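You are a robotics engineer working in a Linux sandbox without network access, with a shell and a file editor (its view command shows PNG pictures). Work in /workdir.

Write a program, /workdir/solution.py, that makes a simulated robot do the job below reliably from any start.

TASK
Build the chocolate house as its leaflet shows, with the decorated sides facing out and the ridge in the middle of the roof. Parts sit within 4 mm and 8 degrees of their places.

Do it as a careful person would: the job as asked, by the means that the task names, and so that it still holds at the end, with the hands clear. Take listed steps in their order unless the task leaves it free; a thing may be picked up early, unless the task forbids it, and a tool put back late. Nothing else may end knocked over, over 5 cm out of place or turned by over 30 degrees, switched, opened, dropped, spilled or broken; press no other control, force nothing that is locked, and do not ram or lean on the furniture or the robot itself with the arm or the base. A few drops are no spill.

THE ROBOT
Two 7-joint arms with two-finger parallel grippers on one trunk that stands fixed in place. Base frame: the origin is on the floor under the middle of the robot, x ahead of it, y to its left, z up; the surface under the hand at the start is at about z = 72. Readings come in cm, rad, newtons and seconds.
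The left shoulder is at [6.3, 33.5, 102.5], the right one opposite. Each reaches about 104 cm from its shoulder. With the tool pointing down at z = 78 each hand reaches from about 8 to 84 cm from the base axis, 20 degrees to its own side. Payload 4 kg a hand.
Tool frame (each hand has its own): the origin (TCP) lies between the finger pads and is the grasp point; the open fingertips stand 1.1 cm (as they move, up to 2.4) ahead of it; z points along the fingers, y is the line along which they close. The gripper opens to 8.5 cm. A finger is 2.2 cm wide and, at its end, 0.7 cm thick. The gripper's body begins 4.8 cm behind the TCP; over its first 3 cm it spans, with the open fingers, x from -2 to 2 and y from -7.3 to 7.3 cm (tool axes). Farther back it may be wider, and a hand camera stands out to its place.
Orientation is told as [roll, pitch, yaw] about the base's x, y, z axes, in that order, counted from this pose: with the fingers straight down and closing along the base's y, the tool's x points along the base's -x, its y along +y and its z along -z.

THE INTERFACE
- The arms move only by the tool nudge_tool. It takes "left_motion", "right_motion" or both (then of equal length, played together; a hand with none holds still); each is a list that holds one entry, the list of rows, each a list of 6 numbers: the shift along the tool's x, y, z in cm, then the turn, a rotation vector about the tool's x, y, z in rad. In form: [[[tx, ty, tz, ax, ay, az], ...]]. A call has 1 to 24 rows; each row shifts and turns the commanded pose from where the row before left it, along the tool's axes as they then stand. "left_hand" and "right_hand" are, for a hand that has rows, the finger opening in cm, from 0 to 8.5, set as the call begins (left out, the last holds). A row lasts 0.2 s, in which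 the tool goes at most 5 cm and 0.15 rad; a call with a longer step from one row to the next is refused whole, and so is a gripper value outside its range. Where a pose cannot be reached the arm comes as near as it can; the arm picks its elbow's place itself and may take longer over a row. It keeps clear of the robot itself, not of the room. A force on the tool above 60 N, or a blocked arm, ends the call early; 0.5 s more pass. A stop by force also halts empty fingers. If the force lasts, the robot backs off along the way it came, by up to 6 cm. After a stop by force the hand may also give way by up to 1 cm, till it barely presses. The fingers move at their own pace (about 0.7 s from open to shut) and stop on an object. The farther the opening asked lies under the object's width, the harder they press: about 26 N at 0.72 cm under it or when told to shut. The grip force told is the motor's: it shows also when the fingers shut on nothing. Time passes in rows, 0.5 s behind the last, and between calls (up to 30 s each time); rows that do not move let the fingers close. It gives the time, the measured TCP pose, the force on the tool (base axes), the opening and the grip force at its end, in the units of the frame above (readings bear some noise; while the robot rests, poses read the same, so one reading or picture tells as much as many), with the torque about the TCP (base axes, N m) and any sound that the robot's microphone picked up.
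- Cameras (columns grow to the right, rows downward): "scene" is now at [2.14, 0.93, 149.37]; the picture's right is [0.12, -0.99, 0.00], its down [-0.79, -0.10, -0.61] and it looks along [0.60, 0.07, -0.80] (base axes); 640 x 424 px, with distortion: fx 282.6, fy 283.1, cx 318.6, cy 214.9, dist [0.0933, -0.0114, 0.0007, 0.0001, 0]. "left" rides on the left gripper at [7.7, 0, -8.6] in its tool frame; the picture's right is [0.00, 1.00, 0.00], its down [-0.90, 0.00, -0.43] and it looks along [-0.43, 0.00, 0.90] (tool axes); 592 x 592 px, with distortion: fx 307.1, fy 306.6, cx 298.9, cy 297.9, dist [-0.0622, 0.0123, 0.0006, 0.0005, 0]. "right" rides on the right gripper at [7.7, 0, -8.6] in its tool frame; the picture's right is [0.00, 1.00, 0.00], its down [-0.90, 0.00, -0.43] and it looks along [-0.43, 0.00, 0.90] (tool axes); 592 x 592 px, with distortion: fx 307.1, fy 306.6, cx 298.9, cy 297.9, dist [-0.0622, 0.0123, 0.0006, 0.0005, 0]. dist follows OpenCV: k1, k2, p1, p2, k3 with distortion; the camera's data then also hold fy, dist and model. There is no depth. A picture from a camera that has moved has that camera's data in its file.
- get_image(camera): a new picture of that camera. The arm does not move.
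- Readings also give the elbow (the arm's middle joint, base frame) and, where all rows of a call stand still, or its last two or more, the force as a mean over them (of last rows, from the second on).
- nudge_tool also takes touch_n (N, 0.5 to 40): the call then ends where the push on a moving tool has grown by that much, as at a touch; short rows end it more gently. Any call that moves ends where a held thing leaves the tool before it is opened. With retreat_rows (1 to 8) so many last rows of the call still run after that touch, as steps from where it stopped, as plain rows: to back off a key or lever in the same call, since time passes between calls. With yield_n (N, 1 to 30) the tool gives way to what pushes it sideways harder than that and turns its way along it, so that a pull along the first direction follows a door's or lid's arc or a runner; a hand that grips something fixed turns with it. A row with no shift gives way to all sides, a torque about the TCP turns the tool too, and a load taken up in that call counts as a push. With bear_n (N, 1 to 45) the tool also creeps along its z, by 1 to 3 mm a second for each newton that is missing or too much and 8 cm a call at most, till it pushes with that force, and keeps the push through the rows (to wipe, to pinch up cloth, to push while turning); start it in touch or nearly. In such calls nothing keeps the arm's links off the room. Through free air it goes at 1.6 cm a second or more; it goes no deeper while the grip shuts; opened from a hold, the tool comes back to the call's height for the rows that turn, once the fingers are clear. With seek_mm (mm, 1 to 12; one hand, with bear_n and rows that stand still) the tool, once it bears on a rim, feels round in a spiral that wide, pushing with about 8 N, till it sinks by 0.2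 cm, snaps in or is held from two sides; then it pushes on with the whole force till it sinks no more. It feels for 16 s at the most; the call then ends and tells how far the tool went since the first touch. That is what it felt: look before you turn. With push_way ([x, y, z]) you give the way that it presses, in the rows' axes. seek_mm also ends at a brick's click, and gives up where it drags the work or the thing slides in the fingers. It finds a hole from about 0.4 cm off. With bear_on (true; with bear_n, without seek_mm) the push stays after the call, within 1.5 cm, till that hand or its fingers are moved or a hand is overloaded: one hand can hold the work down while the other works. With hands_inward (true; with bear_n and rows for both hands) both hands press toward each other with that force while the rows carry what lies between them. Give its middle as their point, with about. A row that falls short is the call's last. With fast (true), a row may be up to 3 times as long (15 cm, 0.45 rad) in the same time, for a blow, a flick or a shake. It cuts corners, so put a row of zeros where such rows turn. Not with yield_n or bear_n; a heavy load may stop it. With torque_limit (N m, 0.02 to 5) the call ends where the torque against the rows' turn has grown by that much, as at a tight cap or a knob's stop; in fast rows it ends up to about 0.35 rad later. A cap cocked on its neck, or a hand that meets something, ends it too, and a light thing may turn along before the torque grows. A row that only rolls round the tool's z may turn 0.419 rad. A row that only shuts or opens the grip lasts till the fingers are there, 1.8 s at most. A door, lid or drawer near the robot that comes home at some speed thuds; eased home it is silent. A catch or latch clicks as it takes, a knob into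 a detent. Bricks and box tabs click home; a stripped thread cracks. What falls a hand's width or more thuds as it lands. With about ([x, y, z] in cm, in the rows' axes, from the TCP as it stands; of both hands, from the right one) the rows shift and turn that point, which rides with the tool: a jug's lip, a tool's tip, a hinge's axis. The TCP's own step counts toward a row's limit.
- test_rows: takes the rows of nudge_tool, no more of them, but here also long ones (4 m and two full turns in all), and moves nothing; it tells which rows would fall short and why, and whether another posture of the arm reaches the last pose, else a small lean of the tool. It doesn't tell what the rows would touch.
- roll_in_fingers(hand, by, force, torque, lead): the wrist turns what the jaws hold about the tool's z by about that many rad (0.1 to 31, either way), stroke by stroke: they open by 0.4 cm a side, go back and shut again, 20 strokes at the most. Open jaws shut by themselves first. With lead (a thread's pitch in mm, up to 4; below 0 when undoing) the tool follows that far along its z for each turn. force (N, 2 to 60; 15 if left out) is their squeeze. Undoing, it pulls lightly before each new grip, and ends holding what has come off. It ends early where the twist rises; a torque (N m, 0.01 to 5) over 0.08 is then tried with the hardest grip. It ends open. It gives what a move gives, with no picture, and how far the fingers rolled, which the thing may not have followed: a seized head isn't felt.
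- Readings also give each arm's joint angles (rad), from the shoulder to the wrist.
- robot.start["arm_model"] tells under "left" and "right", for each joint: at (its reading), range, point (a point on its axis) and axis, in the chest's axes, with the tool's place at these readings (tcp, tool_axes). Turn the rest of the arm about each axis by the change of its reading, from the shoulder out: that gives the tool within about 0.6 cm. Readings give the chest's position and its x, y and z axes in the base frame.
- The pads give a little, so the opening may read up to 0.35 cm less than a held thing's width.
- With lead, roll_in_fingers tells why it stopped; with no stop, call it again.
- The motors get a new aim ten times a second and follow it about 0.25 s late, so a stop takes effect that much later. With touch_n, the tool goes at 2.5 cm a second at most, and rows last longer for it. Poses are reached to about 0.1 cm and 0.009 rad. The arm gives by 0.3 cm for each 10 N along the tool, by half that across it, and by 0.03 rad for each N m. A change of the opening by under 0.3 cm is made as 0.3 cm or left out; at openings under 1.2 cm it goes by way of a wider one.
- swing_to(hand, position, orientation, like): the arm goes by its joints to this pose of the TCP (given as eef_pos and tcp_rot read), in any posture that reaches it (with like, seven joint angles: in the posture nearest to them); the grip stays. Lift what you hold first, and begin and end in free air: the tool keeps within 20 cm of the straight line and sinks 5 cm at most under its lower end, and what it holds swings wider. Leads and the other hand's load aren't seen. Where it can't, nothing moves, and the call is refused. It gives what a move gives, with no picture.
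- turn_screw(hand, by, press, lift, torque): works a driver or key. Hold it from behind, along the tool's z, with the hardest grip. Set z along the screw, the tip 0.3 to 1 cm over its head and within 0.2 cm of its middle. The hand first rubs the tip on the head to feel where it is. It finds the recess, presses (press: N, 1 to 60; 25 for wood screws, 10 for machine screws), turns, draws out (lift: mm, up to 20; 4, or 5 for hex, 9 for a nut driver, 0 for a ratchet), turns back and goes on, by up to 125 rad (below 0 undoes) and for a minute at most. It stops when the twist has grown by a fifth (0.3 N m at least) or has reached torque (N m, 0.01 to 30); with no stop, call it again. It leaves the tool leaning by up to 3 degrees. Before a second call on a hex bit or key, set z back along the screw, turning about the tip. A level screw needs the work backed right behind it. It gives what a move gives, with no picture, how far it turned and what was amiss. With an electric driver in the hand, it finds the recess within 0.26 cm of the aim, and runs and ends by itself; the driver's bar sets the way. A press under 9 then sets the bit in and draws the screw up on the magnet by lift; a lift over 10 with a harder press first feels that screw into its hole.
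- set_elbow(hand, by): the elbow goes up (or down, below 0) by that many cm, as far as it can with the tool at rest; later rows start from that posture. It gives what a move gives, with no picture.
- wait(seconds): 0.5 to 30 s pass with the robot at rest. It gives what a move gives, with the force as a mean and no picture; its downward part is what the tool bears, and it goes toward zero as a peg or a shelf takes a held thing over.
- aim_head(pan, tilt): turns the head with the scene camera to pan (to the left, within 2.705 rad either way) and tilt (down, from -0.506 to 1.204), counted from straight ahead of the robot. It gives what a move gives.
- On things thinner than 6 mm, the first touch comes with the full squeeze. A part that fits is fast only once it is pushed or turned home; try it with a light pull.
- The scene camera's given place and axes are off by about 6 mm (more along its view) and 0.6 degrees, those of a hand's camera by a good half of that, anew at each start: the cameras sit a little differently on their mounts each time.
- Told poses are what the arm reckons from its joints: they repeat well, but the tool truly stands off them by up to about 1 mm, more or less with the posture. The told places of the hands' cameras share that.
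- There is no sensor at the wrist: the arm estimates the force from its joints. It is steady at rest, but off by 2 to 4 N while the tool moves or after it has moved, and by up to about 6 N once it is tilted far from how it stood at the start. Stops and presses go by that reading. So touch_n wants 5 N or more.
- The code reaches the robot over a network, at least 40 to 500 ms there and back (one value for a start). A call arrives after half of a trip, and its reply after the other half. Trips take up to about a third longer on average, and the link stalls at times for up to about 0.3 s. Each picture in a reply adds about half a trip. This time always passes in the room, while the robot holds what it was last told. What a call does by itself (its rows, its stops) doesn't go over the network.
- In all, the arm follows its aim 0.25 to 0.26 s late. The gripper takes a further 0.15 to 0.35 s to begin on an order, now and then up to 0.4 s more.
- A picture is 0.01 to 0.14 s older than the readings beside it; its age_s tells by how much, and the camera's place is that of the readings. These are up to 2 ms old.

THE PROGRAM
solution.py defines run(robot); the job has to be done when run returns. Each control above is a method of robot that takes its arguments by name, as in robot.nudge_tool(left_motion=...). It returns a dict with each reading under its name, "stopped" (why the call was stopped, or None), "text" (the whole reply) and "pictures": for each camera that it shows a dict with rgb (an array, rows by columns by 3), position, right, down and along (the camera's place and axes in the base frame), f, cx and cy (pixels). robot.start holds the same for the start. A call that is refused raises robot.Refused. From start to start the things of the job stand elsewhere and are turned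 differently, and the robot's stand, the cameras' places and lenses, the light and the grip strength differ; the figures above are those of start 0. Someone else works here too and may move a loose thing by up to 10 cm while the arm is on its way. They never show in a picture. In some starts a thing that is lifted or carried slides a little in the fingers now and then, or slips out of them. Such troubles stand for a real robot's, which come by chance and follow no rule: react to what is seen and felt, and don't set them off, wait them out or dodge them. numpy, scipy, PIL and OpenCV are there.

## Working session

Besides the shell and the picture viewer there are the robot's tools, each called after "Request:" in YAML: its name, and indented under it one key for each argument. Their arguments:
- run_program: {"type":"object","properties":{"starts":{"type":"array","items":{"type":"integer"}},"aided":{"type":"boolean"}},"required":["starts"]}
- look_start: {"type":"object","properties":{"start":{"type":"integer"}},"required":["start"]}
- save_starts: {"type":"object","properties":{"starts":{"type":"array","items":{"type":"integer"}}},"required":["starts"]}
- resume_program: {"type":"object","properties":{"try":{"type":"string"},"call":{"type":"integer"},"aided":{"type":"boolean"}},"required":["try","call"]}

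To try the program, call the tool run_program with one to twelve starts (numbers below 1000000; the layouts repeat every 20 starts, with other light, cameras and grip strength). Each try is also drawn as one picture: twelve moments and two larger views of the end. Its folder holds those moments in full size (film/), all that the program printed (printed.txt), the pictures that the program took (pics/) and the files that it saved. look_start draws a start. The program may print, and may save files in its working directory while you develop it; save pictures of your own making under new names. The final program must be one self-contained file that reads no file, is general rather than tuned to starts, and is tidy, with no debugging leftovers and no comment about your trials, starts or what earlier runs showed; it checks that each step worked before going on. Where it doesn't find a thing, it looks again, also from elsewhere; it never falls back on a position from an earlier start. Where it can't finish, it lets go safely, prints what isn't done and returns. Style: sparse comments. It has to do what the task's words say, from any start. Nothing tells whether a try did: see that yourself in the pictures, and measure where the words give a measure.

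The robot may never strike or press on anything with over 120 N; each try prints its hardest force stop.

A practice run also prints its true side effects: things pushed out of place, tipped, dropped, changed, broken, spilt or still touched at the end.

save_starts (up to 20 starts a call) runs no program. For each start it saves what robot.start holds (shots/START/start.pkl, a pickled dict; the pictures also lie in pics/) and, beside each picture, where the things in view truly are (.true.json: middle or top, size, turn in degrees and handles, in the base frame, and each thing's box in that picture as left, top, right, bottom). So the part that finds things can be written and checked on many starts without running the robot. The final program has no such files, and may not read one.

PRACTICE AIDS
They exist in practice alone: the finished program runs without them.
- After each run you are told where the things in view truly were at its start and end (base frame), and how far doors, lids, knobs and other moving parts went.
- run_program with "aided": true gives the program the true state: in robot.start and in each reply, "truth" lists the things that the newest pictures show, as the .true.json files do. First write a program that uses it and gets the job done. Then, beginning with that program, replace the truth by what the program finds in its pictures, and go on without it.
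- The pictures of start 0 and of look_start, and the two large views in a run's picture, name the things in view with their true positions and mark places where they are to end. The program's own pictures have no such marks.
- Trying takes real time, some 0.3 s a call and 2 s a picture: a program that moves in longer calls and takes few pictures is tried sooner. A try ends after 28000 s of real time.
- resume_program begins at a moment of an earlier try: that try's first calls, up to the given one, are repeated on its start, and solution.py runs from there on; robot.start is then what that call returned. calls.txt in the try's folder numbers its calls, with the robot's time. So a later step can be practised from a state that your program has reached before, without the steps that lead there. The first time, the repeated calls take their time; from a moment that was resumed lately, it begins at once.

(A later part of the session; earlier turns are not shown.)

View /workdir/v/a.png

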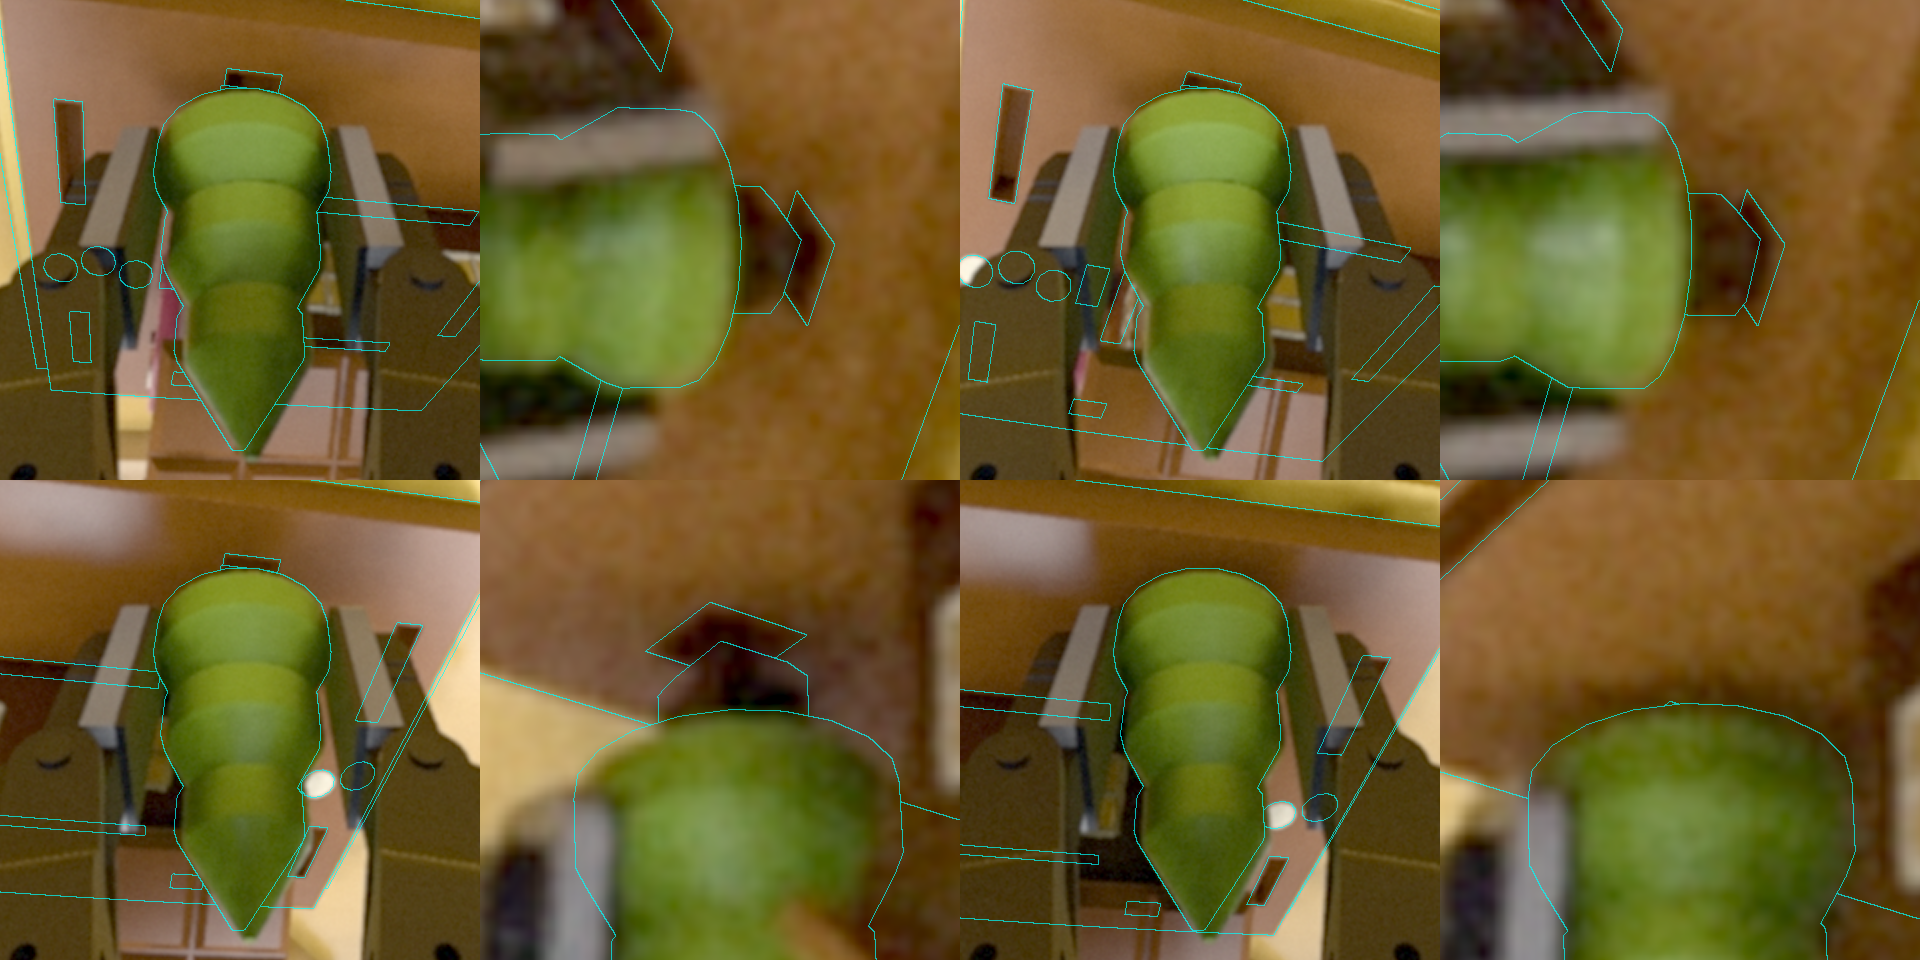

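```bash
cd /workdir && ls && wc -l src/*.py solution.py && cmp solution.py final_v9.py && echo same && cat mk.sh && cat src/b_vision.py
```

```text
__pycache__
all.txt
b1.py
b2.py
b3.py
b4.pkl
b4.py
b5.py
b6.py
b6.txt
b7.py
b8.py
ba0.py
bad.txt
cam.py
cen.pkl
cen.py
cen.txt
cen2.py
cen3.py
cen3.txt
drops.pkl
drops.py
drops2.pkl
drops2.py
dv.py
e1.py
ed.py
ev.py
ex2.py
ex_head.py
expo.pkl
fake.py
final_v5.py
final_v6.py
final_v7.py
final_v8.py
final_v9.py
fk.sh
g1.py
g10.py
g11.py
g12.py
g13.py
g14.py
g15.py
g16.py
g17.py
g2.py
g20.py
g21.py
g22.py
g23.py
g24.py
g25.py
g26.py
g27.py
g28.py
g29.py
g3.py
g30.py
g31.py
g32.py
g33.py
g34.py
g35.py
g36.py
g37.py
g38.py
g39.py
g4.py
g40.py
g41.py
g42.py
g43.py
g44.py
g45.py
g46.py
g47.py
g48.py
g49.py
g5.py
g50.py
g51.py
g6.py
g7.py
g8.py
g9.py
geo.py
lg.sh
m1.py
m2.py
mk.sh
mountR0.npy
pics
rp.py
runs
s1.py
shots
sl.sh
solution.py
src
src_v1
src_v2
src_v3
src_v4
src_v5
src_v6
src_v7
src_v8
src_v9
st.py
start0
t1.py
t17.py
t18.py
t19.py
t2.py
t20.py
t3.py
t4.py
t5.py
t6.py
t7.py
v
x_drag.py
x_leaf.py
x_res.py
x_res2.py
x_res3.py
   380 src/a_geom.py
   372 src/b_vision.py
   137 src/c_arm.py
   413 src/d_plan.py
   706 src/e_build.py
   166 src/z_dev.py
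  2008 solution.py
  4182 total
same
#!/bin/bash
cd /workdir
if [ "$1" = final ]; then cat src/[a-g]*.py > solution.py; else cat src/[a-g]*.py src/z_dev.py > solution.py; fi
python3 -m py_compile solution.py && wc -l solution.py

# ---------------------------------------------------------------- seeing

# The colours of each material where it faces up and where it stands upright or lies in shadow.
LIT, SHADED = np.array([
    [(200, 155, 68), (135, 98, 28)], [(52, 29, 15), (38, 18, 2)], [(125, 78, 42), (70, 36, 2)],
    [(128, 80, 45), (68, 36, 2)], [(50, 26, 5), (35, 18, 2)], [(195, 160, 55), (125, 95, 15)],
    [(168, 137, 98), (105, 70, 16)], [(222, 214, 188), (105, 88, 55)], [(88, 113, 20), (62, 72, 8)],
    [(205, 115, 130), (110, 40, 35)], [(215, 185, 105), (125, 97, 40)], [(205, 202, 192), (150, 143, 125)],
    [(18, 16, 12), (22, 17, 8)], [(100, 100, 100), (100, 100, 100)]], float).swapaxes(0, 1)
GAMMA = 1.3


def shaded(material, normal):
    return SHADED[material] + (LIT - SHADED)[material] * np.clip(normal[..., 2:], 0, 1)


class Picture:
    """A picture with its camera, and the robot's (shape, pose) bodies as they stood for it.
    Mount and slack are the corrections of the camera's told pose."""

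    def __init__(self, data, mount=None, bodies=()):
        self.bodies = bodies
        self.rgb = np.asarray(data["rgb"], np.float32)
        self.focal = np.array([data["f"], data.get("fy", data["f"])])
        self.centre = np.array([data["cx"], data["cy"]])
        self.dist = np.array(data.get("dist", [0] * 5), float)
        axes = Rot.from_matrix(np.array([data["right"], data["down"], data["along"]]).T).as_matrix()
        self.told = frame(axes, data["position"])
        self.mount = mount or Thing("mount", np.eye(4))
        self.slack = Thing("slack", np.eye(4))

    @property
    def pose(self):
        return self.told @ self.mount.local @ self.slack.local

    def project(self, P):
        T = self.pose
        C = (P - T[:3, 3]) @ T[:3, :3]
        x, y = np.moveaxis(np.clip(C[..., :2] / np.maximum(C[..., 2:], 1e-3), -1.6, 1.6), -1, 0)
        k1, k2, p1, p2, k3 = self.dist
        r = x * x + y * y
        g = 1 + r * (k1 + r * (k2 + r * k3))
        return np.stack([x * g + 2 * p1 * x * y + p2 * (r + 2 * x * x),
                         y * g + p1 * (r + 2 * y * y) + 2 * p2 * x * y], -1) * self.focal + self.centre

    def rays(self, pixels):
        xy = cv2.undistortPoints(((pixels - self.centre) / self.focal).reshape(-1, 1, 2), np.eye(3), self.dist)[:, 0]
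        return unit(np.c_[xy, np.ones(len(xy))] @ self.pose[:3, :3].T)

    def meets(self, scene, rays):
        return trace([*((t.shape, t.pose) for t in scene), *self.bodies], self.pose[:3, 3], rays)

    def shows(self, pixels, margin=3):
        return ((pixels > margin) & (pixels < np.array(self.rgb.shape[1::-1]) - 1 - margin)).all(-1)

    def sample(self, pixels):
        return cv2.remap(self.rgb, pixels.astype(np.float32), None, cv2.INTER_CUBIC, borderMode=cv2.BORDER_REPLICATE)


class Edges:
    """The points of the things' outlines that a picture should show, and how well each offset across them fits."""

    STEP = 0.25

    def __init__(self, picture, things, scene):
        self.picture, self.things = picture, things
        self.local = np.vstack([t.shape.points for t in things])
        self.which = np.repeat(np.arange(len(things)), [len(t.shape.points) for t in things])
        P = self.points()
        pixels = picture.project(P)
        along = picture.project(P + 0.01 * np.vstack([t.shape.tangents @ t.pose[:3, :3].T for t in things])) - pixels
        eye = picture.pose[:3, 3]
        distance = norm(P - eye, axis=1)
        self.normal = unit(along)[:, ::-1] * (1, -1)
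        keep = picture.shows(pixels, 5) & (norm(along, axis=1) * distance > 0.003 * picture.focal[0])
        keep[0] |= not keep.any()
        pixels, distance = pixels[keep], distance[keep]
        self.select(keep)
        probes = pixels + np.array([-1.0, 1.0, -5.0, 5.0])[:, None, None] * self.normal
        index, depth, material, normal = (a.reshape(4, -1, *a.shape[1:]) for a in picture.meets(scene, picture.rays(probes)))
        own = np.array([scene.index(t) for t in things])[self.which]
        on_edge = ((index[:2] == own) & (abs(depth[:2] - distance) < 0.15 + 0.012 * distance)).any(0)
        colour = shaded(material, normal)
        contrast = colour[1] - colour[0]
        keep = (on_edge & (depth[:2].min(0) > distance - 0.3 - 0.02 * distance) & (material < ROBOT).all(0)
                & (material[0] != material[1]) & picture.shows(pixels, 5))
        self.select(keep)
        self.pixels, self.contrast = pixels[keep], unit(contrast[keep])

    def select(self, keep):
        self.local, self.which, self.normal = self.local[keep], self.which[keep], self.normal[keep]

    def points(self):
        T = np.array([t.pose for t in self.things])[self.which]
        return np.einsum("nij,nj->ni", T[:, :3, :3], self.local) + T[:, :3, 3]

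    def offsets(self):
        return ((self.picture.project(self.points()) - self.pixels) * self.normal).sum(1)

    def strength(self, reach):
        """The colour step per pixel at the offsets -reach..reach, counted as far as it goes the expected way."""
        if not len(self.pixels):
            return np.zeros((0, round(2 * reach / self.STEP) + 1))
        s = np.arange(-reach - 2, reach + 2.01, self.STEP)
        line = self.pixels[:, None] + s[:, None] * self.normal[:, None]
        side = self.normal[:, None, ::-1] * (1, -1)
        profile = sum(self.picture.sample(line + k * side) for k in (-1, 0, 1)) / 3
        light = (np.maximum(profile, 0) / 255) ** GAMMA
        step = gaussian_filter1d(light, 0.6 / self.STEP, axis=1, order=1)[:, 8:-8] / self.STEP
        agree = (unit(np.gradient(profile, axis=1)[:, 8:-8]) * self.contrast[:, None]).sum(2)
        level = np.maximum(light.mean((1, 2)), 0.003) ** (1 / GAMMA)
        slope = 255 / GAMMA * level ** (1 - GAMMA) / (0.5 + 1.3 * level)
        return norm(step, axis=2) * np.clip(0.6 + 0.6 * agree, 0.1, 1) * slope[:, None]

    def measure(self, reach):
        """The offset of the best edge near each point, and its strength."""
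        S = self.strength(reach)
        peak = np.zeros_like(S)
        peak[:, 1:-1] = S[:, 1:-1] * (S[:, 1:-1] >= S[:, :-2]) * (S[:, 1:-1] > S[:, 2:])
        s = np.linspace(-reach, reach, S.shape[1])
        k = (peak / (1 + (1.5 * s / reach) ** 2)).argmax(1).clip(1, len(s) - 2)
        i = np.arange(len(k))
        a, b, c = S[i, k - 1], S[i, k], S[i, k + 1]
        return s[k] + self.STEP * np.clip((a - c) / (2 * (a - 2 * b + c) - 1e-9), -1, 1), peak[i, k]


def spread(xyz, degrees):
    return np.r_[np.broadcast_to(xyz, 3), np.radians(np.broadcast_to(degrees, 3))] + 1e-6


def fit(pictures, things, scene, free, search=None, reaches=(5, 3, 2, 2)):
    """Moves the free nodes (node: spread of its pose) till the things' edges lie on those in the pictures.
    Returns, for each thing, the share of its edge points that were found, and their number."""
    nodes, start = list(free), [n.local for n in free]
    sigma = np.concatenate([free[n] for n in nodes])

    def set_to(x):
        for k, node in enumerate(nodes):
            node.local = start[k] @ twist((x * sigma)[6 * k:6 * k + 6])

    def linearise(x):
        set_to(x)
        edges = [Edges(p, things, scene) for p in pictures]
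        J = np.zeros((sum(len(e.pixels) for e in edges), len(x)))
        for k in np.nonzero(sigma > 2e-6)[0]:
            set_to(x + 0.01 * np.eye(len(x))[k])
            J[:, k] = np.concatenate([e.offsets() for e in edges]) / 0.01
        set_to(x)
        return edges, J

    x = np.zeros(len(sigma))
    if search:
        edges, J = linearise(x)
        x = coarse_search(edges, J, np.repeat([n in search for n in nodes], 6))
    for reach in reaches:
        edges, J = linearise(x)
        offset, strength = (np.concatenate(a) for a in zip(*[e.measure(reach) for e in edges]))
        trust = np.clip((strength - 2) / 10, 0, 1) / 0.6 ** 2
        step = np.zeros(len(x))
        for scale in (reach / 2, reach / 3, reach / 4, reach / 4, reach / 5):
            w = trust / (1 + ((offset - J @ step) / scale) ** 2) ** 2
            step = np.linalg.solve((J.T * w) @ J + np.eye(len(x)), (J.T * w) @ offset - x)
        x = x + step
    set_to(x)
    found = (abs(offset - J @ step) < 1.0) & (strength > 3)
    which = np.concatenate([e.which for e in edges])
    return {t: (found[which == k].sum(), (which == k).sum()) for k, t in enumerate(things)}


def share(found):
    hits, total = np.sum(list(found.values()), 0)
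    return hits / (total + 8)


def agreement(pictures, part, scene, expected):
    """How well the pictures bear out the part's pose, from 0 to 1. Half of it is the share of its edge points found,
    out of at least so many, half the share of those that tell about the motion that is borne out least."""
    rows, found = [], []
    for picture in pictures:
        edges = Edges(picture, [part], scene)
        P = edges.points()
        slope = np.stack([((picture.project(P + 0.01 * a) - edges.pixels) * edges.normal).sum(1) for a in (X, Y, Z)], 1)
        allowed = np.clip(8 * norm(slope, axis=1), 1, 2)
        rows.append(10 * np.c_[slope, np.cross(P - part.middle, slope) / 3] / allowed[:, None])
        offset, strength = edges.measure(3)
        found.append((abs(offset) < allowed) & (strength > 3))
    J, found = np.vstack(rows), np.concatenate(found)
    weakest = eigh((J.T * found) @ J + 1.2 * np.eye(6), J.T @ J + 2 * np.eye(6), eigvals_only=True)[0]
    return ((found.sum() + 5) / (max(len(found), expected) + 10) + weakest) / 2


def refit(pictures, part, node, scene, close, wide):
    """Fits the part by moving the node that carries it: within the close spread, unless a search within one of the
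    wide ones agrees clearly better, in edges and in colours. Returns the agreement."""
    slacks = {p.slack: spread(0.07, 0) for p in pictures[1:]}
    start, best, views = {n: n.local for n in (node, *slacks)}, None, []
    expected = 0.9 * sum(len(Edges(p, [part], scene).pixels) for p in pictures)
    afar = [(shift(x, 0, z), wide[0]) for z in (1.0, 2.0, 0, -1.0) for x in (0, -1.0, 1.0) if x or z]
    for k, (offset, reach) in enumerate([(np.eye(4), reach) for reach in (close, *wide)] + afar):
        if k and best[1] > (0.78 if k <= len(wide) else 0.55):
            break
        node.local = node.local @ offset
        if k:
            fit(pictures, [part], scene, {node: reach}, [node], (5,))
        fit(pictures, [part], scene, {node: np.maximum(close, reach / 3), **slacks}, None, (3, 2, 2))
        agrees = agreement(pictures, part, scene, expected)
        value = agrees - (k > 0) * max(0.08, 0.5 - expected / 60) - 0.08 * (k > len(wide))
        if not k:
            nearest = part.pose
        elif value > best[0] - 0.1 and not near(part.pose, nearest, 0.1, 1.5):
            views = views or [Colours(p, [t for t in scene if t is not part]) for p in pictures]
            new, old = (rating(views, [(part.shape, np.eye(4))], T) for T in (part.pose, nearest))
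            value += np.clip((new - old) / (max(abs(new), abs(old)) + 1), -1, 0.15)
        if not k or value > best[0]:
            best = value, agrees, node.local
        for n in start:
            n.local = start[n]
    node.local = best[2]
    return best[1]


def coarse_search(edges, J, active):
    """The linearised pose change, within about three spreads, that puts most points on edges."""
    if not len(J):
        return np.zeros(J.shape[1])
    reach = int(np.clip(3 * np.percentile(norm(J[:, active], axis=1), 90), 6, 60))
    S = np.vstack([e.strength(reach) for e in edges])
    pick = np.linspace(0, len(J) - 1, min(len(J), 400)).astype(int)
    S, J = (S / (S + 10))[pick], J[pick]
    rng = np.random.default_rng(0)
    tries, width, blur = np.zeros((1, J.shape[1])), 1.4, reach / 10
    for count in (4000, 1500, 1500, 1000, 1000, 600):
        field = gaussian_filter1d(S, max(blur, 0.7) / Edges.STEP, axis=1)
        field = np.pad(field - field.mean(1, keepdims=True), ((0, 0), (1, 1)))
        tries = np.vstack([tries, tries[rng.integers(len(tries), size=count)]
                           + rng.normal(size=(count, J.shape[1])) * width * active])
        k = np.rint((tries @ J.T + reach) / Edges.STEP + 1).astype(int).clip(0, field.shape[1] - 1)
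        score = field[np.arange(len(J)), k].mean(1) - 0.001 * (tries ** 2).sum(1)
        tries = tries[np.argsort(-score)[:max(5, count // 100)]]
        width, blur = min(width * 0.55, 0.4), blur * 0.6
    return tries[0]


def grooves_in_front(pictures, slab, scene):
    """Whether the pictures show the slab's grooves on its model's front, and a smooth middle on its back."""
    x, z = np.meshgrid(np.add.outer((-2, 0, 2), np.linspace(-0.7, 0.7, 15)), np.linspace(0, 5.3, 18))
    vote = 0
    for picture in pictures:
        eye = picture.pose[:3, 3]
        facing = unit(apply(inv(slab.pose), eye) - slab.shape.centre)[1]
        P = apply(slab.pose, np.stack([x, np.full_like(x, 0.3 * np.sign(facing)), z], -1))
        pixels = picture.project(P)
        seen = (picture.meets(scene, picture.rays(pixels))[0].reshape(x.shape) == scene.index(slab)) & picture.shows(pixels)
        light = np.log(picture.sample(pixels).clip(0).mean(2) + 15).reshape(18, 3, 15)
        dips = light - np.linspace(light[..., 0], light[..., -1], 15, axis=-1)
        for k, rows in enumerate(seen.reshape(18, 3, 15).all(2).T):
            if rows.sum() > 3:
                vote -= facing * rows.mean() * np.clip(np.log(np.ptp(np.median(dips[rows, k], 0)) / 0.09 + 1e-6), -1, 1)
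    return vote >= 0


def tone(rgb):
    """Brightness and two hues of the colours, in units of their usual scatter."""
    r, g, b = np.moveaxis(np.log(np.maximum(rgb, 0) + 20), -1, 0)
    return np.stack([(r + g) / 0.36, (r - g) / 0.045, (g - b) / 0.17], -1)


def likelihood(tones, material, normal):
    """How likely the tones are for the material, which may lie in shadow, mirror the lamps or be too dark for the camera."""
    shadow, total = 0.3 * (tone(LIT) - tone(SHADED))[material], 0
    stretch = 1 + (shadow ** 2).sum(-1)
    for weight, gloss in ((0.04, 0), (0.015, 0.012), (0.01, 0.04), (0.012, -0.002)):
        off = tones - tone(255 * ((shaded(material, normal) / 255) ** 2.2 + gloss).clip(0) ** (1 / 2.2))
        total = total + weight / (1 + ((off ** 2).sum(-1) - (off * shadow).sum(-1) ** 2 / stretch) / 5) ** 4
    return total / np.sqrt(stretch)


class Colours:
    """Tells how much better a picture's colours fit the scene with one more thing in it."""

    def __init__(self, picture, scene):
        self.picture, self.eye = picture, picture.pose[:3, 3]
        rgb = cv2.GaussianBlur(picture.rgb, (0, 0), 0.7)
        rows, columns = np.indices(rgb.shape[:2])
        grid = np.stack([columns, rows], -1)[::3, ::3] + 1.0
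        _, self.depth, material, normal = (a.reshape(*grid.shape[:2], *a.shape[1:])[rows // 3, columns // 3]
                                           for a in picture.meets(scene, picture.rays(grid)))
        self.bare = material == TABLE
        table = self.bare & (norm((tone(rgb) - tone(LIT[TABLE])) / (3.5, 2, 2), axis=-1) < 1)
        if table.sum() > 200:
            rgb = rgb * (LIT[TABLE] / np.median(rgb[table], 0))[[0, 1, 1]]
        self.tones = tone(rgb)
        cells = tuple(np.moveaxis((self.tones - self.tones.min((0, 1))).astype(int), -1, 0))
        counts = np.zeros([c.max() + 1 for c in cells])
        np.add.at(counts, cells, 1 / rows.size)
        glare = self.bare * np.clip((rgb[..., 1] - 195) / 30, 0, 1)
        self.foreign = self.bare & ~table & (glare < 0.5)
        self.plain = (0.3 * gaussian_filter(counts, 0.7)[cells] + 0.0005 + 0.02 * glare + 0.015 * (material == PAPER)
                      + 0.7 * likelihood(self.tones, material, normal) * (material < ROBOT))
        self.gains, self.known = np.zeros((len(LIT), 3, *rows.shape), np.float32), set()

    def strange(self, P):
        """Whether clutter or the floor shows under the points, in place of the table or the known things."""
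        pixels = np.rint(self.picture.project(P * (1, 1, 0) + TABLE_Z * Z)).astype(int)
        return not self.picture.shows(pixels).all() or self.foreign[pixels[:, 1], pixels[:, 0]].mean() > 0.2

    def discount(self, earlier):
        """Explains away the clutter that an earlier view from the same place shows alike."""
        if near(self.picture.told, earlier.picture.told, 0.3, 0.3):
            self.plain += 0.1 * (earlier.bare & (norm(self.tones - earlier.tones, axis=-1) < 1))

    def scorer(self, bodies, pose, count):
        """A function that rates poses, near the given one, of the (shape, local pose) bodies."""
        corners = np.vstack([apply(pose @ T, shape.corners) for shape, T in bodies]) - self.eye
        ahead = unit(corners.mean(0))
        axes = np.linalg.svd(corners - np.outer(corners @ ahead, ahead), False)[2][:2]
        flat = corners @ axes.T / np.maximum(corners @ ahead, 3)[:, None]
        cell = np.sqrt(np.ptp(flat, axis=0).prod() / count)
        grid = np.stack(np.meshgrid(*(np.arange(a + cell / 2, b + cell / 2, cell) for a, b in zip(flat.min(0), flat.max(0)))), -1)
        rays = unit(ahead + grid.reshape(-1, 2) @ axes)
        hits = trace([(shape, pose @ T) for shape, T in bodies], self.eye, rays)
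        rays, _, depth, material, normal = (a[hits[0] >= 0] for a in (rays, *hits))
        points, facing = apply(inv(pose), self.eye + rays * depth[:, None]), normal @ pose[:3, :3]
        area = (cell * depth) ** 2 / np.maximum(0.15, -(rays * normal).sum(1))
        for kind, up in product(set(material) - self.known, range(3)):
            self.gains[kind, up] = np.log(0.12 + 0.88 * likelihood(self.tones, kind, up / 2 * Z) / self.plain).clip(None, 2.5)
        self.known.update(material)

        def score(poses):
            turned = poses[:, :3, :3].transpose(0, 2, 1)
            P, N = points @ turned + poses[:, None, :3, 3], facing @ turned
            pixels, distance = self.picture.project(P), norm(P - self.eye, axis=2)
            shown = self.picture.shows(pixels, 0)
            at = tuple(np.moveaxis(np.rint(pixels * shown[..., None]).astype(int)[..., ::-1], -1, 0))
            weight = area * np.maximum(0, ((self.eye - P) * N).sum(2)) / distance * (shown & (distance < self.depth[at] + 0.6))
            gain = self.gains[(material, np.rint(2 * N[..., 2].clip(0, 1)).astype(int), *at)]
            return (weight * gain * ((self.eye[2] - TABLE_Z) / distance) ** 2).sum(1)

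        return score


def rating(views, bodies, pose):
    return sum(view.scorer(bodies, pose, 2500)(pose[None])[0] for view in views)


def scan(views, bodies, groups, sway):
    """The poses at which the bodies best explain the colours, with their scores. The search begins with the groups
    of like-turned poses and then lets the best of them sway by about so much."""
    def rate(pose, count):
        scorers = [view.scorer(bodies, pose, count) for view in views]
        return lambda poses: sum(score(poses) for score in scorers)

    found = []
    for poses in groups:
        scores = rate(poses[len(poses) // 2], 120)(poses)
        found += [(scores[k], poses[k]) for k in np.argsort(-scores)[:12]]
    centre, best, rng = bodies[0][0].centre, [], np.random.default_rng(0)
    for _, T in sorted(found, key=lambda f: -f[0]):
        if len(best) < 10 and not any(near(T @ shift(*centre), B @ shift(*centre), 4, 40) for B in best):
            best.append(T)
    found = []
    for T in best:
        for count, width in ((300, 1), (300, 0.7), (800, 0.4), (1500, 0.2)):
            score = rate(T, count)
            for _ in range(3):
                pivot = shift(*apply(T, centre))
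                tries = np.array([T] + [pivot @ twist(v) @ inv(pivot) @ T for v in rng.normal(size=(40, 6)) * sway * width])
                scores = score(tries)
                T = tries[scores.argmax()]
        found.append((scores.max(), T))
    return sorted(found, key=lambda f: -f[0])
```

```bash
cd /workdir && sed -n 1,380p src/e_build.py
```

```text
# ---------------------------------------------------------------- getting about

class Robot:
    """The two arms and the things that they know of."""

    def __init__(self, robot):
        self.robot = robot
        self.arms = left, right = Arm(robot, "left"), Arm(robot, "right")
        left.other, right.other = right, left
        self.things = []
        for name in ("base", "roof holder", "wall holder", "leaflet", "ridge"):
            thing = Thing(name, spot(55, 0, z=TABLE_Z), berth=1.0 * (name == "leaflet"))
            thing.lost = True
            self.things += [thing] + [Thing(part, spot(x, y), thing) for part, x, y in STOCK.get(name, [])]
        self.base = self.things[0]

    def room(self):
        return [t for t in self.things if not t.lost and not t.root.lost]

    def obstacles(self, arm, with_other=True):
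        return [t for t in self.room() if t is not arm.held] + [arm.other.hand, *arm.other.links] * with_other

    def travel(self, arm, goal, q, opening=None):
        way = route(arm, goal, q, self.obstacles(arm), opening)
        for mover in (arm.other, arm, arm.other):
            if way is None and self.park(mover):
                way = route(arm, goal, q, self.obstacles(arm), opening)
        if way is None:
            raise Trouble(f"there is no clear way for the {arm.side} arm")
        poses, joints = way
        if not near(arm.pose, poses[0], 0.5, 2) and not arm.move(poses[0], step=2.0):
            raise Trouble(f"the {arm.side} arm met something")
        if not arm.move(poses[1:], opening=opening):
            raise Trouble(f"the {arm.side} arm met something")
        if not near(arm.pose, poses[-1], 0.8, 3) or (not arm.held and abs(arm.joints - joints).max() > 0.6):
            arm.swing(poses[-1], joints)
        if not near(arm.pose, poses[-1], 0.8, 3):
            raise Trouble(f"the {arm.side} arm fell short")
        if not near(poses[-1], goal, 0.1, 1):
            self.creep(arm, goal)

    def approach(self, arm, T, q, opening=None, height=0.0):
        """Travels to free air near the pose."""
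        others = self.obstacles(arm, arm.other.held is not None)
        for goal, joints in exits(arm, T, arm.solve(T, q)[0][0], others, 2.5, opening, height):
            return self.travel(arm, goal, joints, opening)
        raise Trouble(f"the {arm.side} hand cannot get to its work")

    def creep(self, arm, poses):
        start = arm.pose
        if not arm.move(poses, step=0.5, touch_n=9):
            arm.move(between(arm.pose, start, int(apart(arm.pose, start)[0] / 2) + 1)[0], step=0.5)
            raise Trouble(f"the {arm.side} hand touched something")

    def park(self, arm):
        """Takes the arm out to its side, with a part no farther than the table goes; returns whether it moved."""
        goal, q = arm.parked, arm.PARKED
        if arm.held:
            goal = frame(arm.pose[:3, :3], (self.base.middle[0] - 8, self.base.middle[1] + 18 * arm.outward, TABLE_Z + 22))
            q = arm.solve(goal, arm.joints)[0][0]
        way = None if near(arm.pose, goal, 3, 10) else route(arm, goal, q, self.obstacles(arm))
        return way is not None and arm.move(way[0][0], step=2.0) and arm.move(way[0][1:])

    def clear_view(self):
        for arm in self.arms + self.arms[:1]:
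            if not arm.held:
                self.park(arm)

    def watch(self, arm, ghost, merit, elevations, keep_off=(), aside=-99):
        """Brings the arm's camera to where it would see most of the ghost, weighing directions by their merit.
        Its wrist stays so far to its own side. Returns whether there was such a place."""
        target = apply(ghost.pose, ghost.shape.centre * (1, 1, 0.5))
        obstacles = self.obstacles(arm) + list(keep_off)
        scene = [t for t in self.obstacles(arm.other, False) if not near(t.pose, ghost.pose, 0.1, 1)] + [*keep_off[:1], ghost]

        def worth(T, q, cost):
            way = apply(T, arm.camera[:3, 3]) - target
            return merit(unit(way)) / norm(way) / (1 + 0.15 * cost + 0.05 * norm(q - arm.joints))

        def seen(T):
            camera = copy(arm.lens)
            camera.told, camera.bodies = T @ arm.camera, [(gripper(8.5), T)]
            return 5 + len(Edges(camera, [ghost], scene).pixels)

        def free(T, q, _):
            bodies = arm.bodies(T, q, 8.5)
            return ((apply(T, -20 * Z) - target)[1] * arm.outward > aside
                    and clearance(bodies, [], 10) >= 10 and clearance(bodies, obstacles, 4) >= 4)

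        views = sorted(viewpoints(arm, target, (27, 34, 41), elevations), key=lambda view: -worth(*view))
        views = [(arm.pose, arm.joints, -1)] * (arm.width > 8) + views
        best = [(seen(T) * worth(T, q, cost), T, q) for T, q, cost in islice((v for v in views if free(*v)), 60)]
        for _, T, q in sorted(best, key=lambda b: -b[0])[:6]:
            if T is not arm.pose and route(arm, T, q, self.obstacles(arm), 8.5):
                self.travel(arm, T, q, 8.5)
            if near(arm.pose, T, 1, 4):
                return True
        return False


# ---------------------------------------------------------------- finding and measuring

def level(node):
    """Puts a board's model flat on the table."""
    T = node.local
    node.local = spot(T[0, 3], T[1, 3], np.degrees(np.arctan2(T[1, 0], T[0, 0])),
                      TABLE_Z - (node.shape.low[2] if node.shape else 0))


def enough(thing):
    """The share of a thing's edges that has to show; those of the pale leaflet are faint."""
    return 0.45 if thing.name == "leaflet" else 0.6


class Surveyor(Robot):
    """Keeps the models of the things where the things are."""

    def __init__(self, robot):
        super().__init__(robot)
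        self.head = Thing("mount", np.eye(4))
        self.seen, self.outset = set(), None

    def overview(self, pan=0.05):
        self.robot.aim_head(pan=pan, tilt=0.92)
        return Picture(self.robot.get_image(camera="scene")["pictures"]["scene"], self.head, self.arms[0].both())

    def locate(self, thing, pictures, reach):
        """Searches the pictures for a thing within reach of where it was, and puts its model at the likeliest pose.
        Returns the share of its edges that show there."""
        group = [t for t in self.things if t.rides_on(thing) and (t is thing or not t.lost)]
        scene = [t for t in self.room() if t not in group]
        boards = [t for t in scene if t.name in ("base", *STOCK)]
        part, was = thing.name in PINCHES, thing.pose
        dropped = part and thing in self.seen
        step = 1.2 if part else 2.5
        places = thing.middle[:2] + list(product(np.arange(-(reach // step), reach // step + 1) * step, repeat=2))
        places = np.c_[places, np.full(len(places), TABLE_Z)]
        for board in boards * dropped:
            places[(abs(apply(inv(board.pose), places)) < board.shape.high)[:, :2].all(1), 2] = board.pose[2, 3]
        moves = np.tile(np.eye(4), (len(places), 1, 1))
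        moves[:, :3, 3] = places
        yaws = range(-165, 0, 15) if thing.name == "leaflet" else range(0, 360, 15)
        groups = [moves @ turn("z", yaw) @ T for T in postures(thing.shape, dropped) for yaw in yaws]
        sway = spread((0.6, 0.6, 0.5), (9, 9, 6)) if dropped else spread((step / 2, step / 2, 0), (0, 0, 6))
        views, bodies = [Colours(p, scene) for p in pictures], [(t.shape, inv(was) @ t.pose) for t in group]
        rests = [was, *niches(thing, self.base, scene)] if dropped else []
        if dropped and self.outset:
            views[0].discount(self.outset)
        found = scan(views, bodies, groups + [T[None] for T in rests], sway)

        def judge(T):
            self.place(thing, T)
            free = {thing: spread(0.4, 5)} if dropped else {thing.root: spread((0.5, 0.5, 0), (0, 0, 2))}
            edges = share(fit(pictures, group, scene + group, free, list(free)))
            lifted = raised(thing.pose, 0.5 + TAB * (thing.pose[2, 2] > 0.9))
            if dropped and len(pictures) > 1 and clearance([(thing.shape, lifted)], boards, 0.1) <= 0:
                edges /= 2
            score = rating(views, bodies, thing.pose) * edges ** 2
            return (score, edges, thing.pose) if score > 0 else (0, 0, was)

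        likely = [T for score, T in found[:6] if score > max(0, 0.6 * found[0][0])]
        likely += [T for T in rests if near(raised(T, (was - T)[2, 3]), was, 3, 30)]
        best = max([(0, 0, was)] + [judge(T) for T in likely], key=first)
        if dropped and best[0]:
            best = max([best] + [judge(best[2] @ flipped(thing.name, axis)) for axis in "xyz"], key=first)
        self.place(thing, best[2])
        return best[1]

    def place(self, thing, pose):
        if thing.name in PINCHES:
            thing.set_down(pose)
        else:
            thing.local = pose

    def find(self, thing):
        """Looks for a lost thing with the head, then with a hand from one side after another.
        A part that has fallen must show in three pictures of a hand."""
        fallen = thing.name in PINCHES and thing in self.seen
        was = raised(thing.pose, fallen * min(0, TABLE_Z + 4 - thing.middle[2]))
        for pan, reach in ((0.05, 22), (0.25, 8), (-0.15, 48)) if thing in self.seen else ((0.05, 48), (-0.15, 48)):
            self.clear_view()
            self.place(thing, was)
            edges, pictures = self.locate(thing, [self.overview(pan)], reach), []
            for looks_left in range(5, -1, -1):
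                if edges > enough(thing) and len(pictures) >= 3 * fallen:
                    thing.lost = False
                    self.seen.update(t for t in self.things if t.rides_on(thing))
                    return self.settle(thing, pictures, was) if fallen else None
                if edges < 0.4:
                    self.place(thing, was)
                if looks_left:
                    pictures = pictures[-2:] + self.look_at(thing, pictures)
                    edges = self.locate(thing, pictures, 5 if edges > 0.5 else 16) if pictures else 0
        self.place(thing, was)
        raise Stuck(f"the {thing.name} is not to be found")

    def look_at(self, thing, earlier):
        """A picture of the thing by the nearer free hand, from another side than the earlier ones."""
        def merit(direction):
            fresh = min([norm(direction - unit(p.pose[:3, 3] - thing.middle)) for p in earlier] + [0.8])
            return fresh ** 2 * (1.5 - (thing.name == "tree") * direction @ thing.pose[:3, 2])

        for arm in sorted(self.arms, key=lambda arm: abs(arm.points[1, 1] - thing.middle[1])):
            if not arm.held and self.watch(arm, Thing(thing.name, thing.pose), merit, (45, 60, 75)):
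                return [arm.picture()]
        return []

    def settle(self, part, pictures, was):
        """Refines the pose of a fallen part, a tree's by the corners of its trunk, and rests it on what is under it.
        A slab's ends look alike; they are taken to have changed their way least."""
        if part.name == "roof slab":
            if not grooves_in_front(pictures, part, self.room()):
                part.set_down(part.pose @ flipped(part.name, "z"))
            if part.pose[:3, 0] @ was[:3, 0] < 0:
                part.set_down(part.pose @ flipped(part.name, "y"))
        start, best = part.pose, (-1, None)
        for spin in range(0, 90, 9) if part.name == "tree" else [0]:
            part.set_down(start @ turn("z", spin))
            hits = fit(pictures, [part], self.room(), {part: spread(0.2, 3)})[part][0]
            best = max(best, (hits, part.pose), key=first)
        others = [t for t in self.room() if t is not part]
        clear = [height for height in np.arange(-0.3, 0.35, 0.04)
                 if clearance([(part.shape, raised(best[1], height + 0.04))], others, 0.1) > 0.02]
        part.set_down(raised(best[1], clear[0] if clear and clear[0] > -0.3 else 0))

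    def measure(self, pictures, board, reach, depth=0.12):
        """Fits the board with all on it, as the first picture's arm reckons; raises Trouble if it has moved."""
        things = [t for t in self.room() if t.rides_on(board)]
        level(board)
        free = {board: spread((reach, reach, depth), (0.25, 0.25, 4 * reach))}
        free.update((p.slack, spread(0.2, 0.35)) for p in pictures[1:])
        start, was, fits = [node.local for node in free], board.local, []
        for searching in (False, True):
            for picture, node, local in zip(pictures, free, start):
                node.local = local
                if searching:
                    fit([picture], things, self.room(), {node: free[node]}, [node], (5, 3))
            found = fit(pictures, things, self.room(), free)
            fits.append((share(found) - 0.01 * searching, [node.local for node in free]))
        edges, locals_ = max(fits, key=first)
        for node, local in zip(free, locals_):
            node.local = local
        if edges < 0.68 and board.shape:
            fitted, board.local = board.local, was
            again = self.locate(board, pictures, 13)
            if again < edges + 0.1:
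                board.local = fitted
            edges = max(edges, again)
        if edges < 0.5:
            board.local, (board if board.shape else things[0]).lost = was, True
            raise Trouble(f"the {things[0].name} is not where it was")
        if not near(board.local, was, 2.2, 8):
            raise Trouble(f"the {things[0].name} has moved")

    def review(self, picture=None):
        """Checks with the head whether anything stands elsewhere now."""
        if not picture:
            self.clear_view()
            picture = self.overview()
        for root in {t.root: None for t in self.room() if t.root.name != "hand"}:
            things, was = [t for t in self.room() if t.rides_on(root)], root.local
            found = fit([picture], things, self.room(), {root: spread((0.7, 0.7, 0), (0, 0, 2))}, [root])
            if share(found) < enough(root) - 0.05:
                root.local = was
                (root if root.shape else things[0]).lost = sum(total for _, total in found.values()) > 40

    def calibrate(self, arm):
        """Finds how the hand's camera sits on its mount, from pictures of the base with the wrist rolled."""
        centre = self.base.pose[:3, 3]
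        ahead = unit(unit((centre - arm.points[1]) * (1, 1, 0)) * 0.4 - Z)
        across = unit(np.cross(ahead, Z))
        T = frame(np.array([np.cross(across, ahead), across, ahead]).T, centre - 19 * ahead)
        T = min((T, T @ turn("z", 180)), key=lambda T: abs(arm.solve(T)[0][0, 6]))
        pictures, seen_from = [], []
        for roll in (-75, 0, 75):
            goal = T @ turn("z", roll)
            self.travel(arm, goal, arm.solve(goal)[0][0], 8.5)
            pictures.append(arm.picture())
            if len(pictures) == 1:
                self.locate(self.base, pictures, 6)
            self.measure(pictures[-1:], self.base, 0.6, 0.7)
            seen_from.append(inv(self.base.pose) @ pictures[-1].pose)
        spreads = np.r_[spread((0.4, 0.4, 0.6), 0.5), spread((2, 2, 0.06), (0.3, 0.3, 5))]
        level(self.base)

        def errors(x):
            mount, base = twist(x[:6] * spreads[:6]), self.base.pose @ twist(x[6:] * spreads[6:])
            return np.concatenate([x] + [untwist(inv(p.told @ mount) @ base @ S) / spread(0.04, 0.1)
                                         for p, S in zip(pictures, seen_from)])

        result = least_squares(errors, np.zeros(12))
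        if abs(result.fun).max() > 7:
            raise Trouble(f"the pictures of the {arm.side} hand disagree")
        arm.mount.local = twist(result.x[:6] * spreads[:6])
        self.base.local = self.base.local @ twist(result.x[6:] * spreads[6:])
        arm.calibrated = True
        self.park(arm)

    def calibrate_head(self):
        """Corrects the head camera's pose by the base, which the hands have measured, and the other things with it."""
        picture = self.overview()
        before = picture.pose
        if share(fit([picture], [self.base], self.room(), {self.head: spread(0.6, 0.7)}, [self.head])) < 0.6:
            self.head.local = np.eye(4)
        correction = picture.pose @ inv(before)
        for root in {t.root for t in self.room()} - {self.base}:
            root.local = correction @ root.local
            level(root)
        self.review(picture)
        self.outset = Colours(picture, self.room())

    def check_hold(self, arm, pictures):
        """Measures how the part lies in the fingers; returns whether it has slid. It can hang askew once the pads
        hold only a plate's rim, or a narrower place than they took. The pads centre the ridge better than its ends show."""
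        pads, name = arm.held.parent, arm.held.name
        was = pads.local

        def unsteady():
            if arm.grip.width > 1:
                return arm.width < arm.grip.width - 0.4
            P = apply(arm.load[1], arm.held.shape.points)
            return P[abs(P[:, 0]) < 1.1, 2].min(initial=9) > fingertip(arm.grip.width) - 1.1

        def attempt(askew):
            aside, tilt = (0.15, 3) if askew else (0 if name == "ridge" else 0.05, 0.05)
            close, *wide = (spread((by, aside, by), (tilt, degrees, 0.05 if name == "tree" else tilt))
                            for by, degrees in ((0.07, 0.8), (0.3, 2), (0.7, 7), (0.5, 25)))
            pads.local = was
            return refit(pictures, arm.held, pads, self.room(), close, wide), pads.local

        fits = [(0.35, was), attempt(unsteady())]
        if fits[1][0] < 0.55 and arm.grip.width < 1:
            agrees, local = attempt(True)
            fits.append((agrees * unsteady() - 0.1, local))
        pads.local = max(fits, key=first)[1]
        return not near(was, pads.local, 0.3, 3)


# ---------------------------------------------------------------- building

def sits(part, pose, rest):
    """Whether the part at that pose is as near to rest as the task asks. A tree's spin doesn't show."""
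    if pose is None:
        return False
    distance, degrees = apart(pose @ shift(*part.shape.centre), rest @ shift(*part.shape.centre))
    if part.name == "tree":
        degrees = np.degrees(norm(pose[:3, 2] - rest[:3, 2]))
    return distance < (0.28 if part.name == "ridge" else 0.4) and degrees < 6


class Builder(Surveyor):
    # Offsets (along, across, degrees) at which a part is offered to its slot. A tree can spin unseen in the fingers.
    OFFERS = [(0, 0, 0), (0.16, 0, 0), (-0.16, 0, 0), (0, 0.13, 0), (0, -0.13, 0), (0, 0, 0), (0.3, 0, 0), (-0.3, 0, 0)]
    SPINS = [(0, 0, 0), (0, 0, 0), (0, 0, 4), (0, 0, -4), *OFFERS[1:5], (0, 0, 8), (0, 0, -8)]

    def __init__(self, robot):
        super().__init__(robot)
        self.built = {}

    def take(self, plan):
        arm, part, grip = plan.arm, plan.part, plan.grip
        giver = arm.other if plan.meeting else None

        def tool():
            return part.pose @ turn("x", plan.lean) @ grip.pose

        def look(reach):
            pictures = [giver.picture(), arm.picture()] if giver else [arm.picture()]
            if giver:
                self.check_hold(giver, pictures)
            else:
                self.measure(pictures, part.root, reach)
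            return pictures

        def close_in(poses):
            try:
                self.creep(arm, poses)
            except Trouble:
                part.lost |= not giver
```

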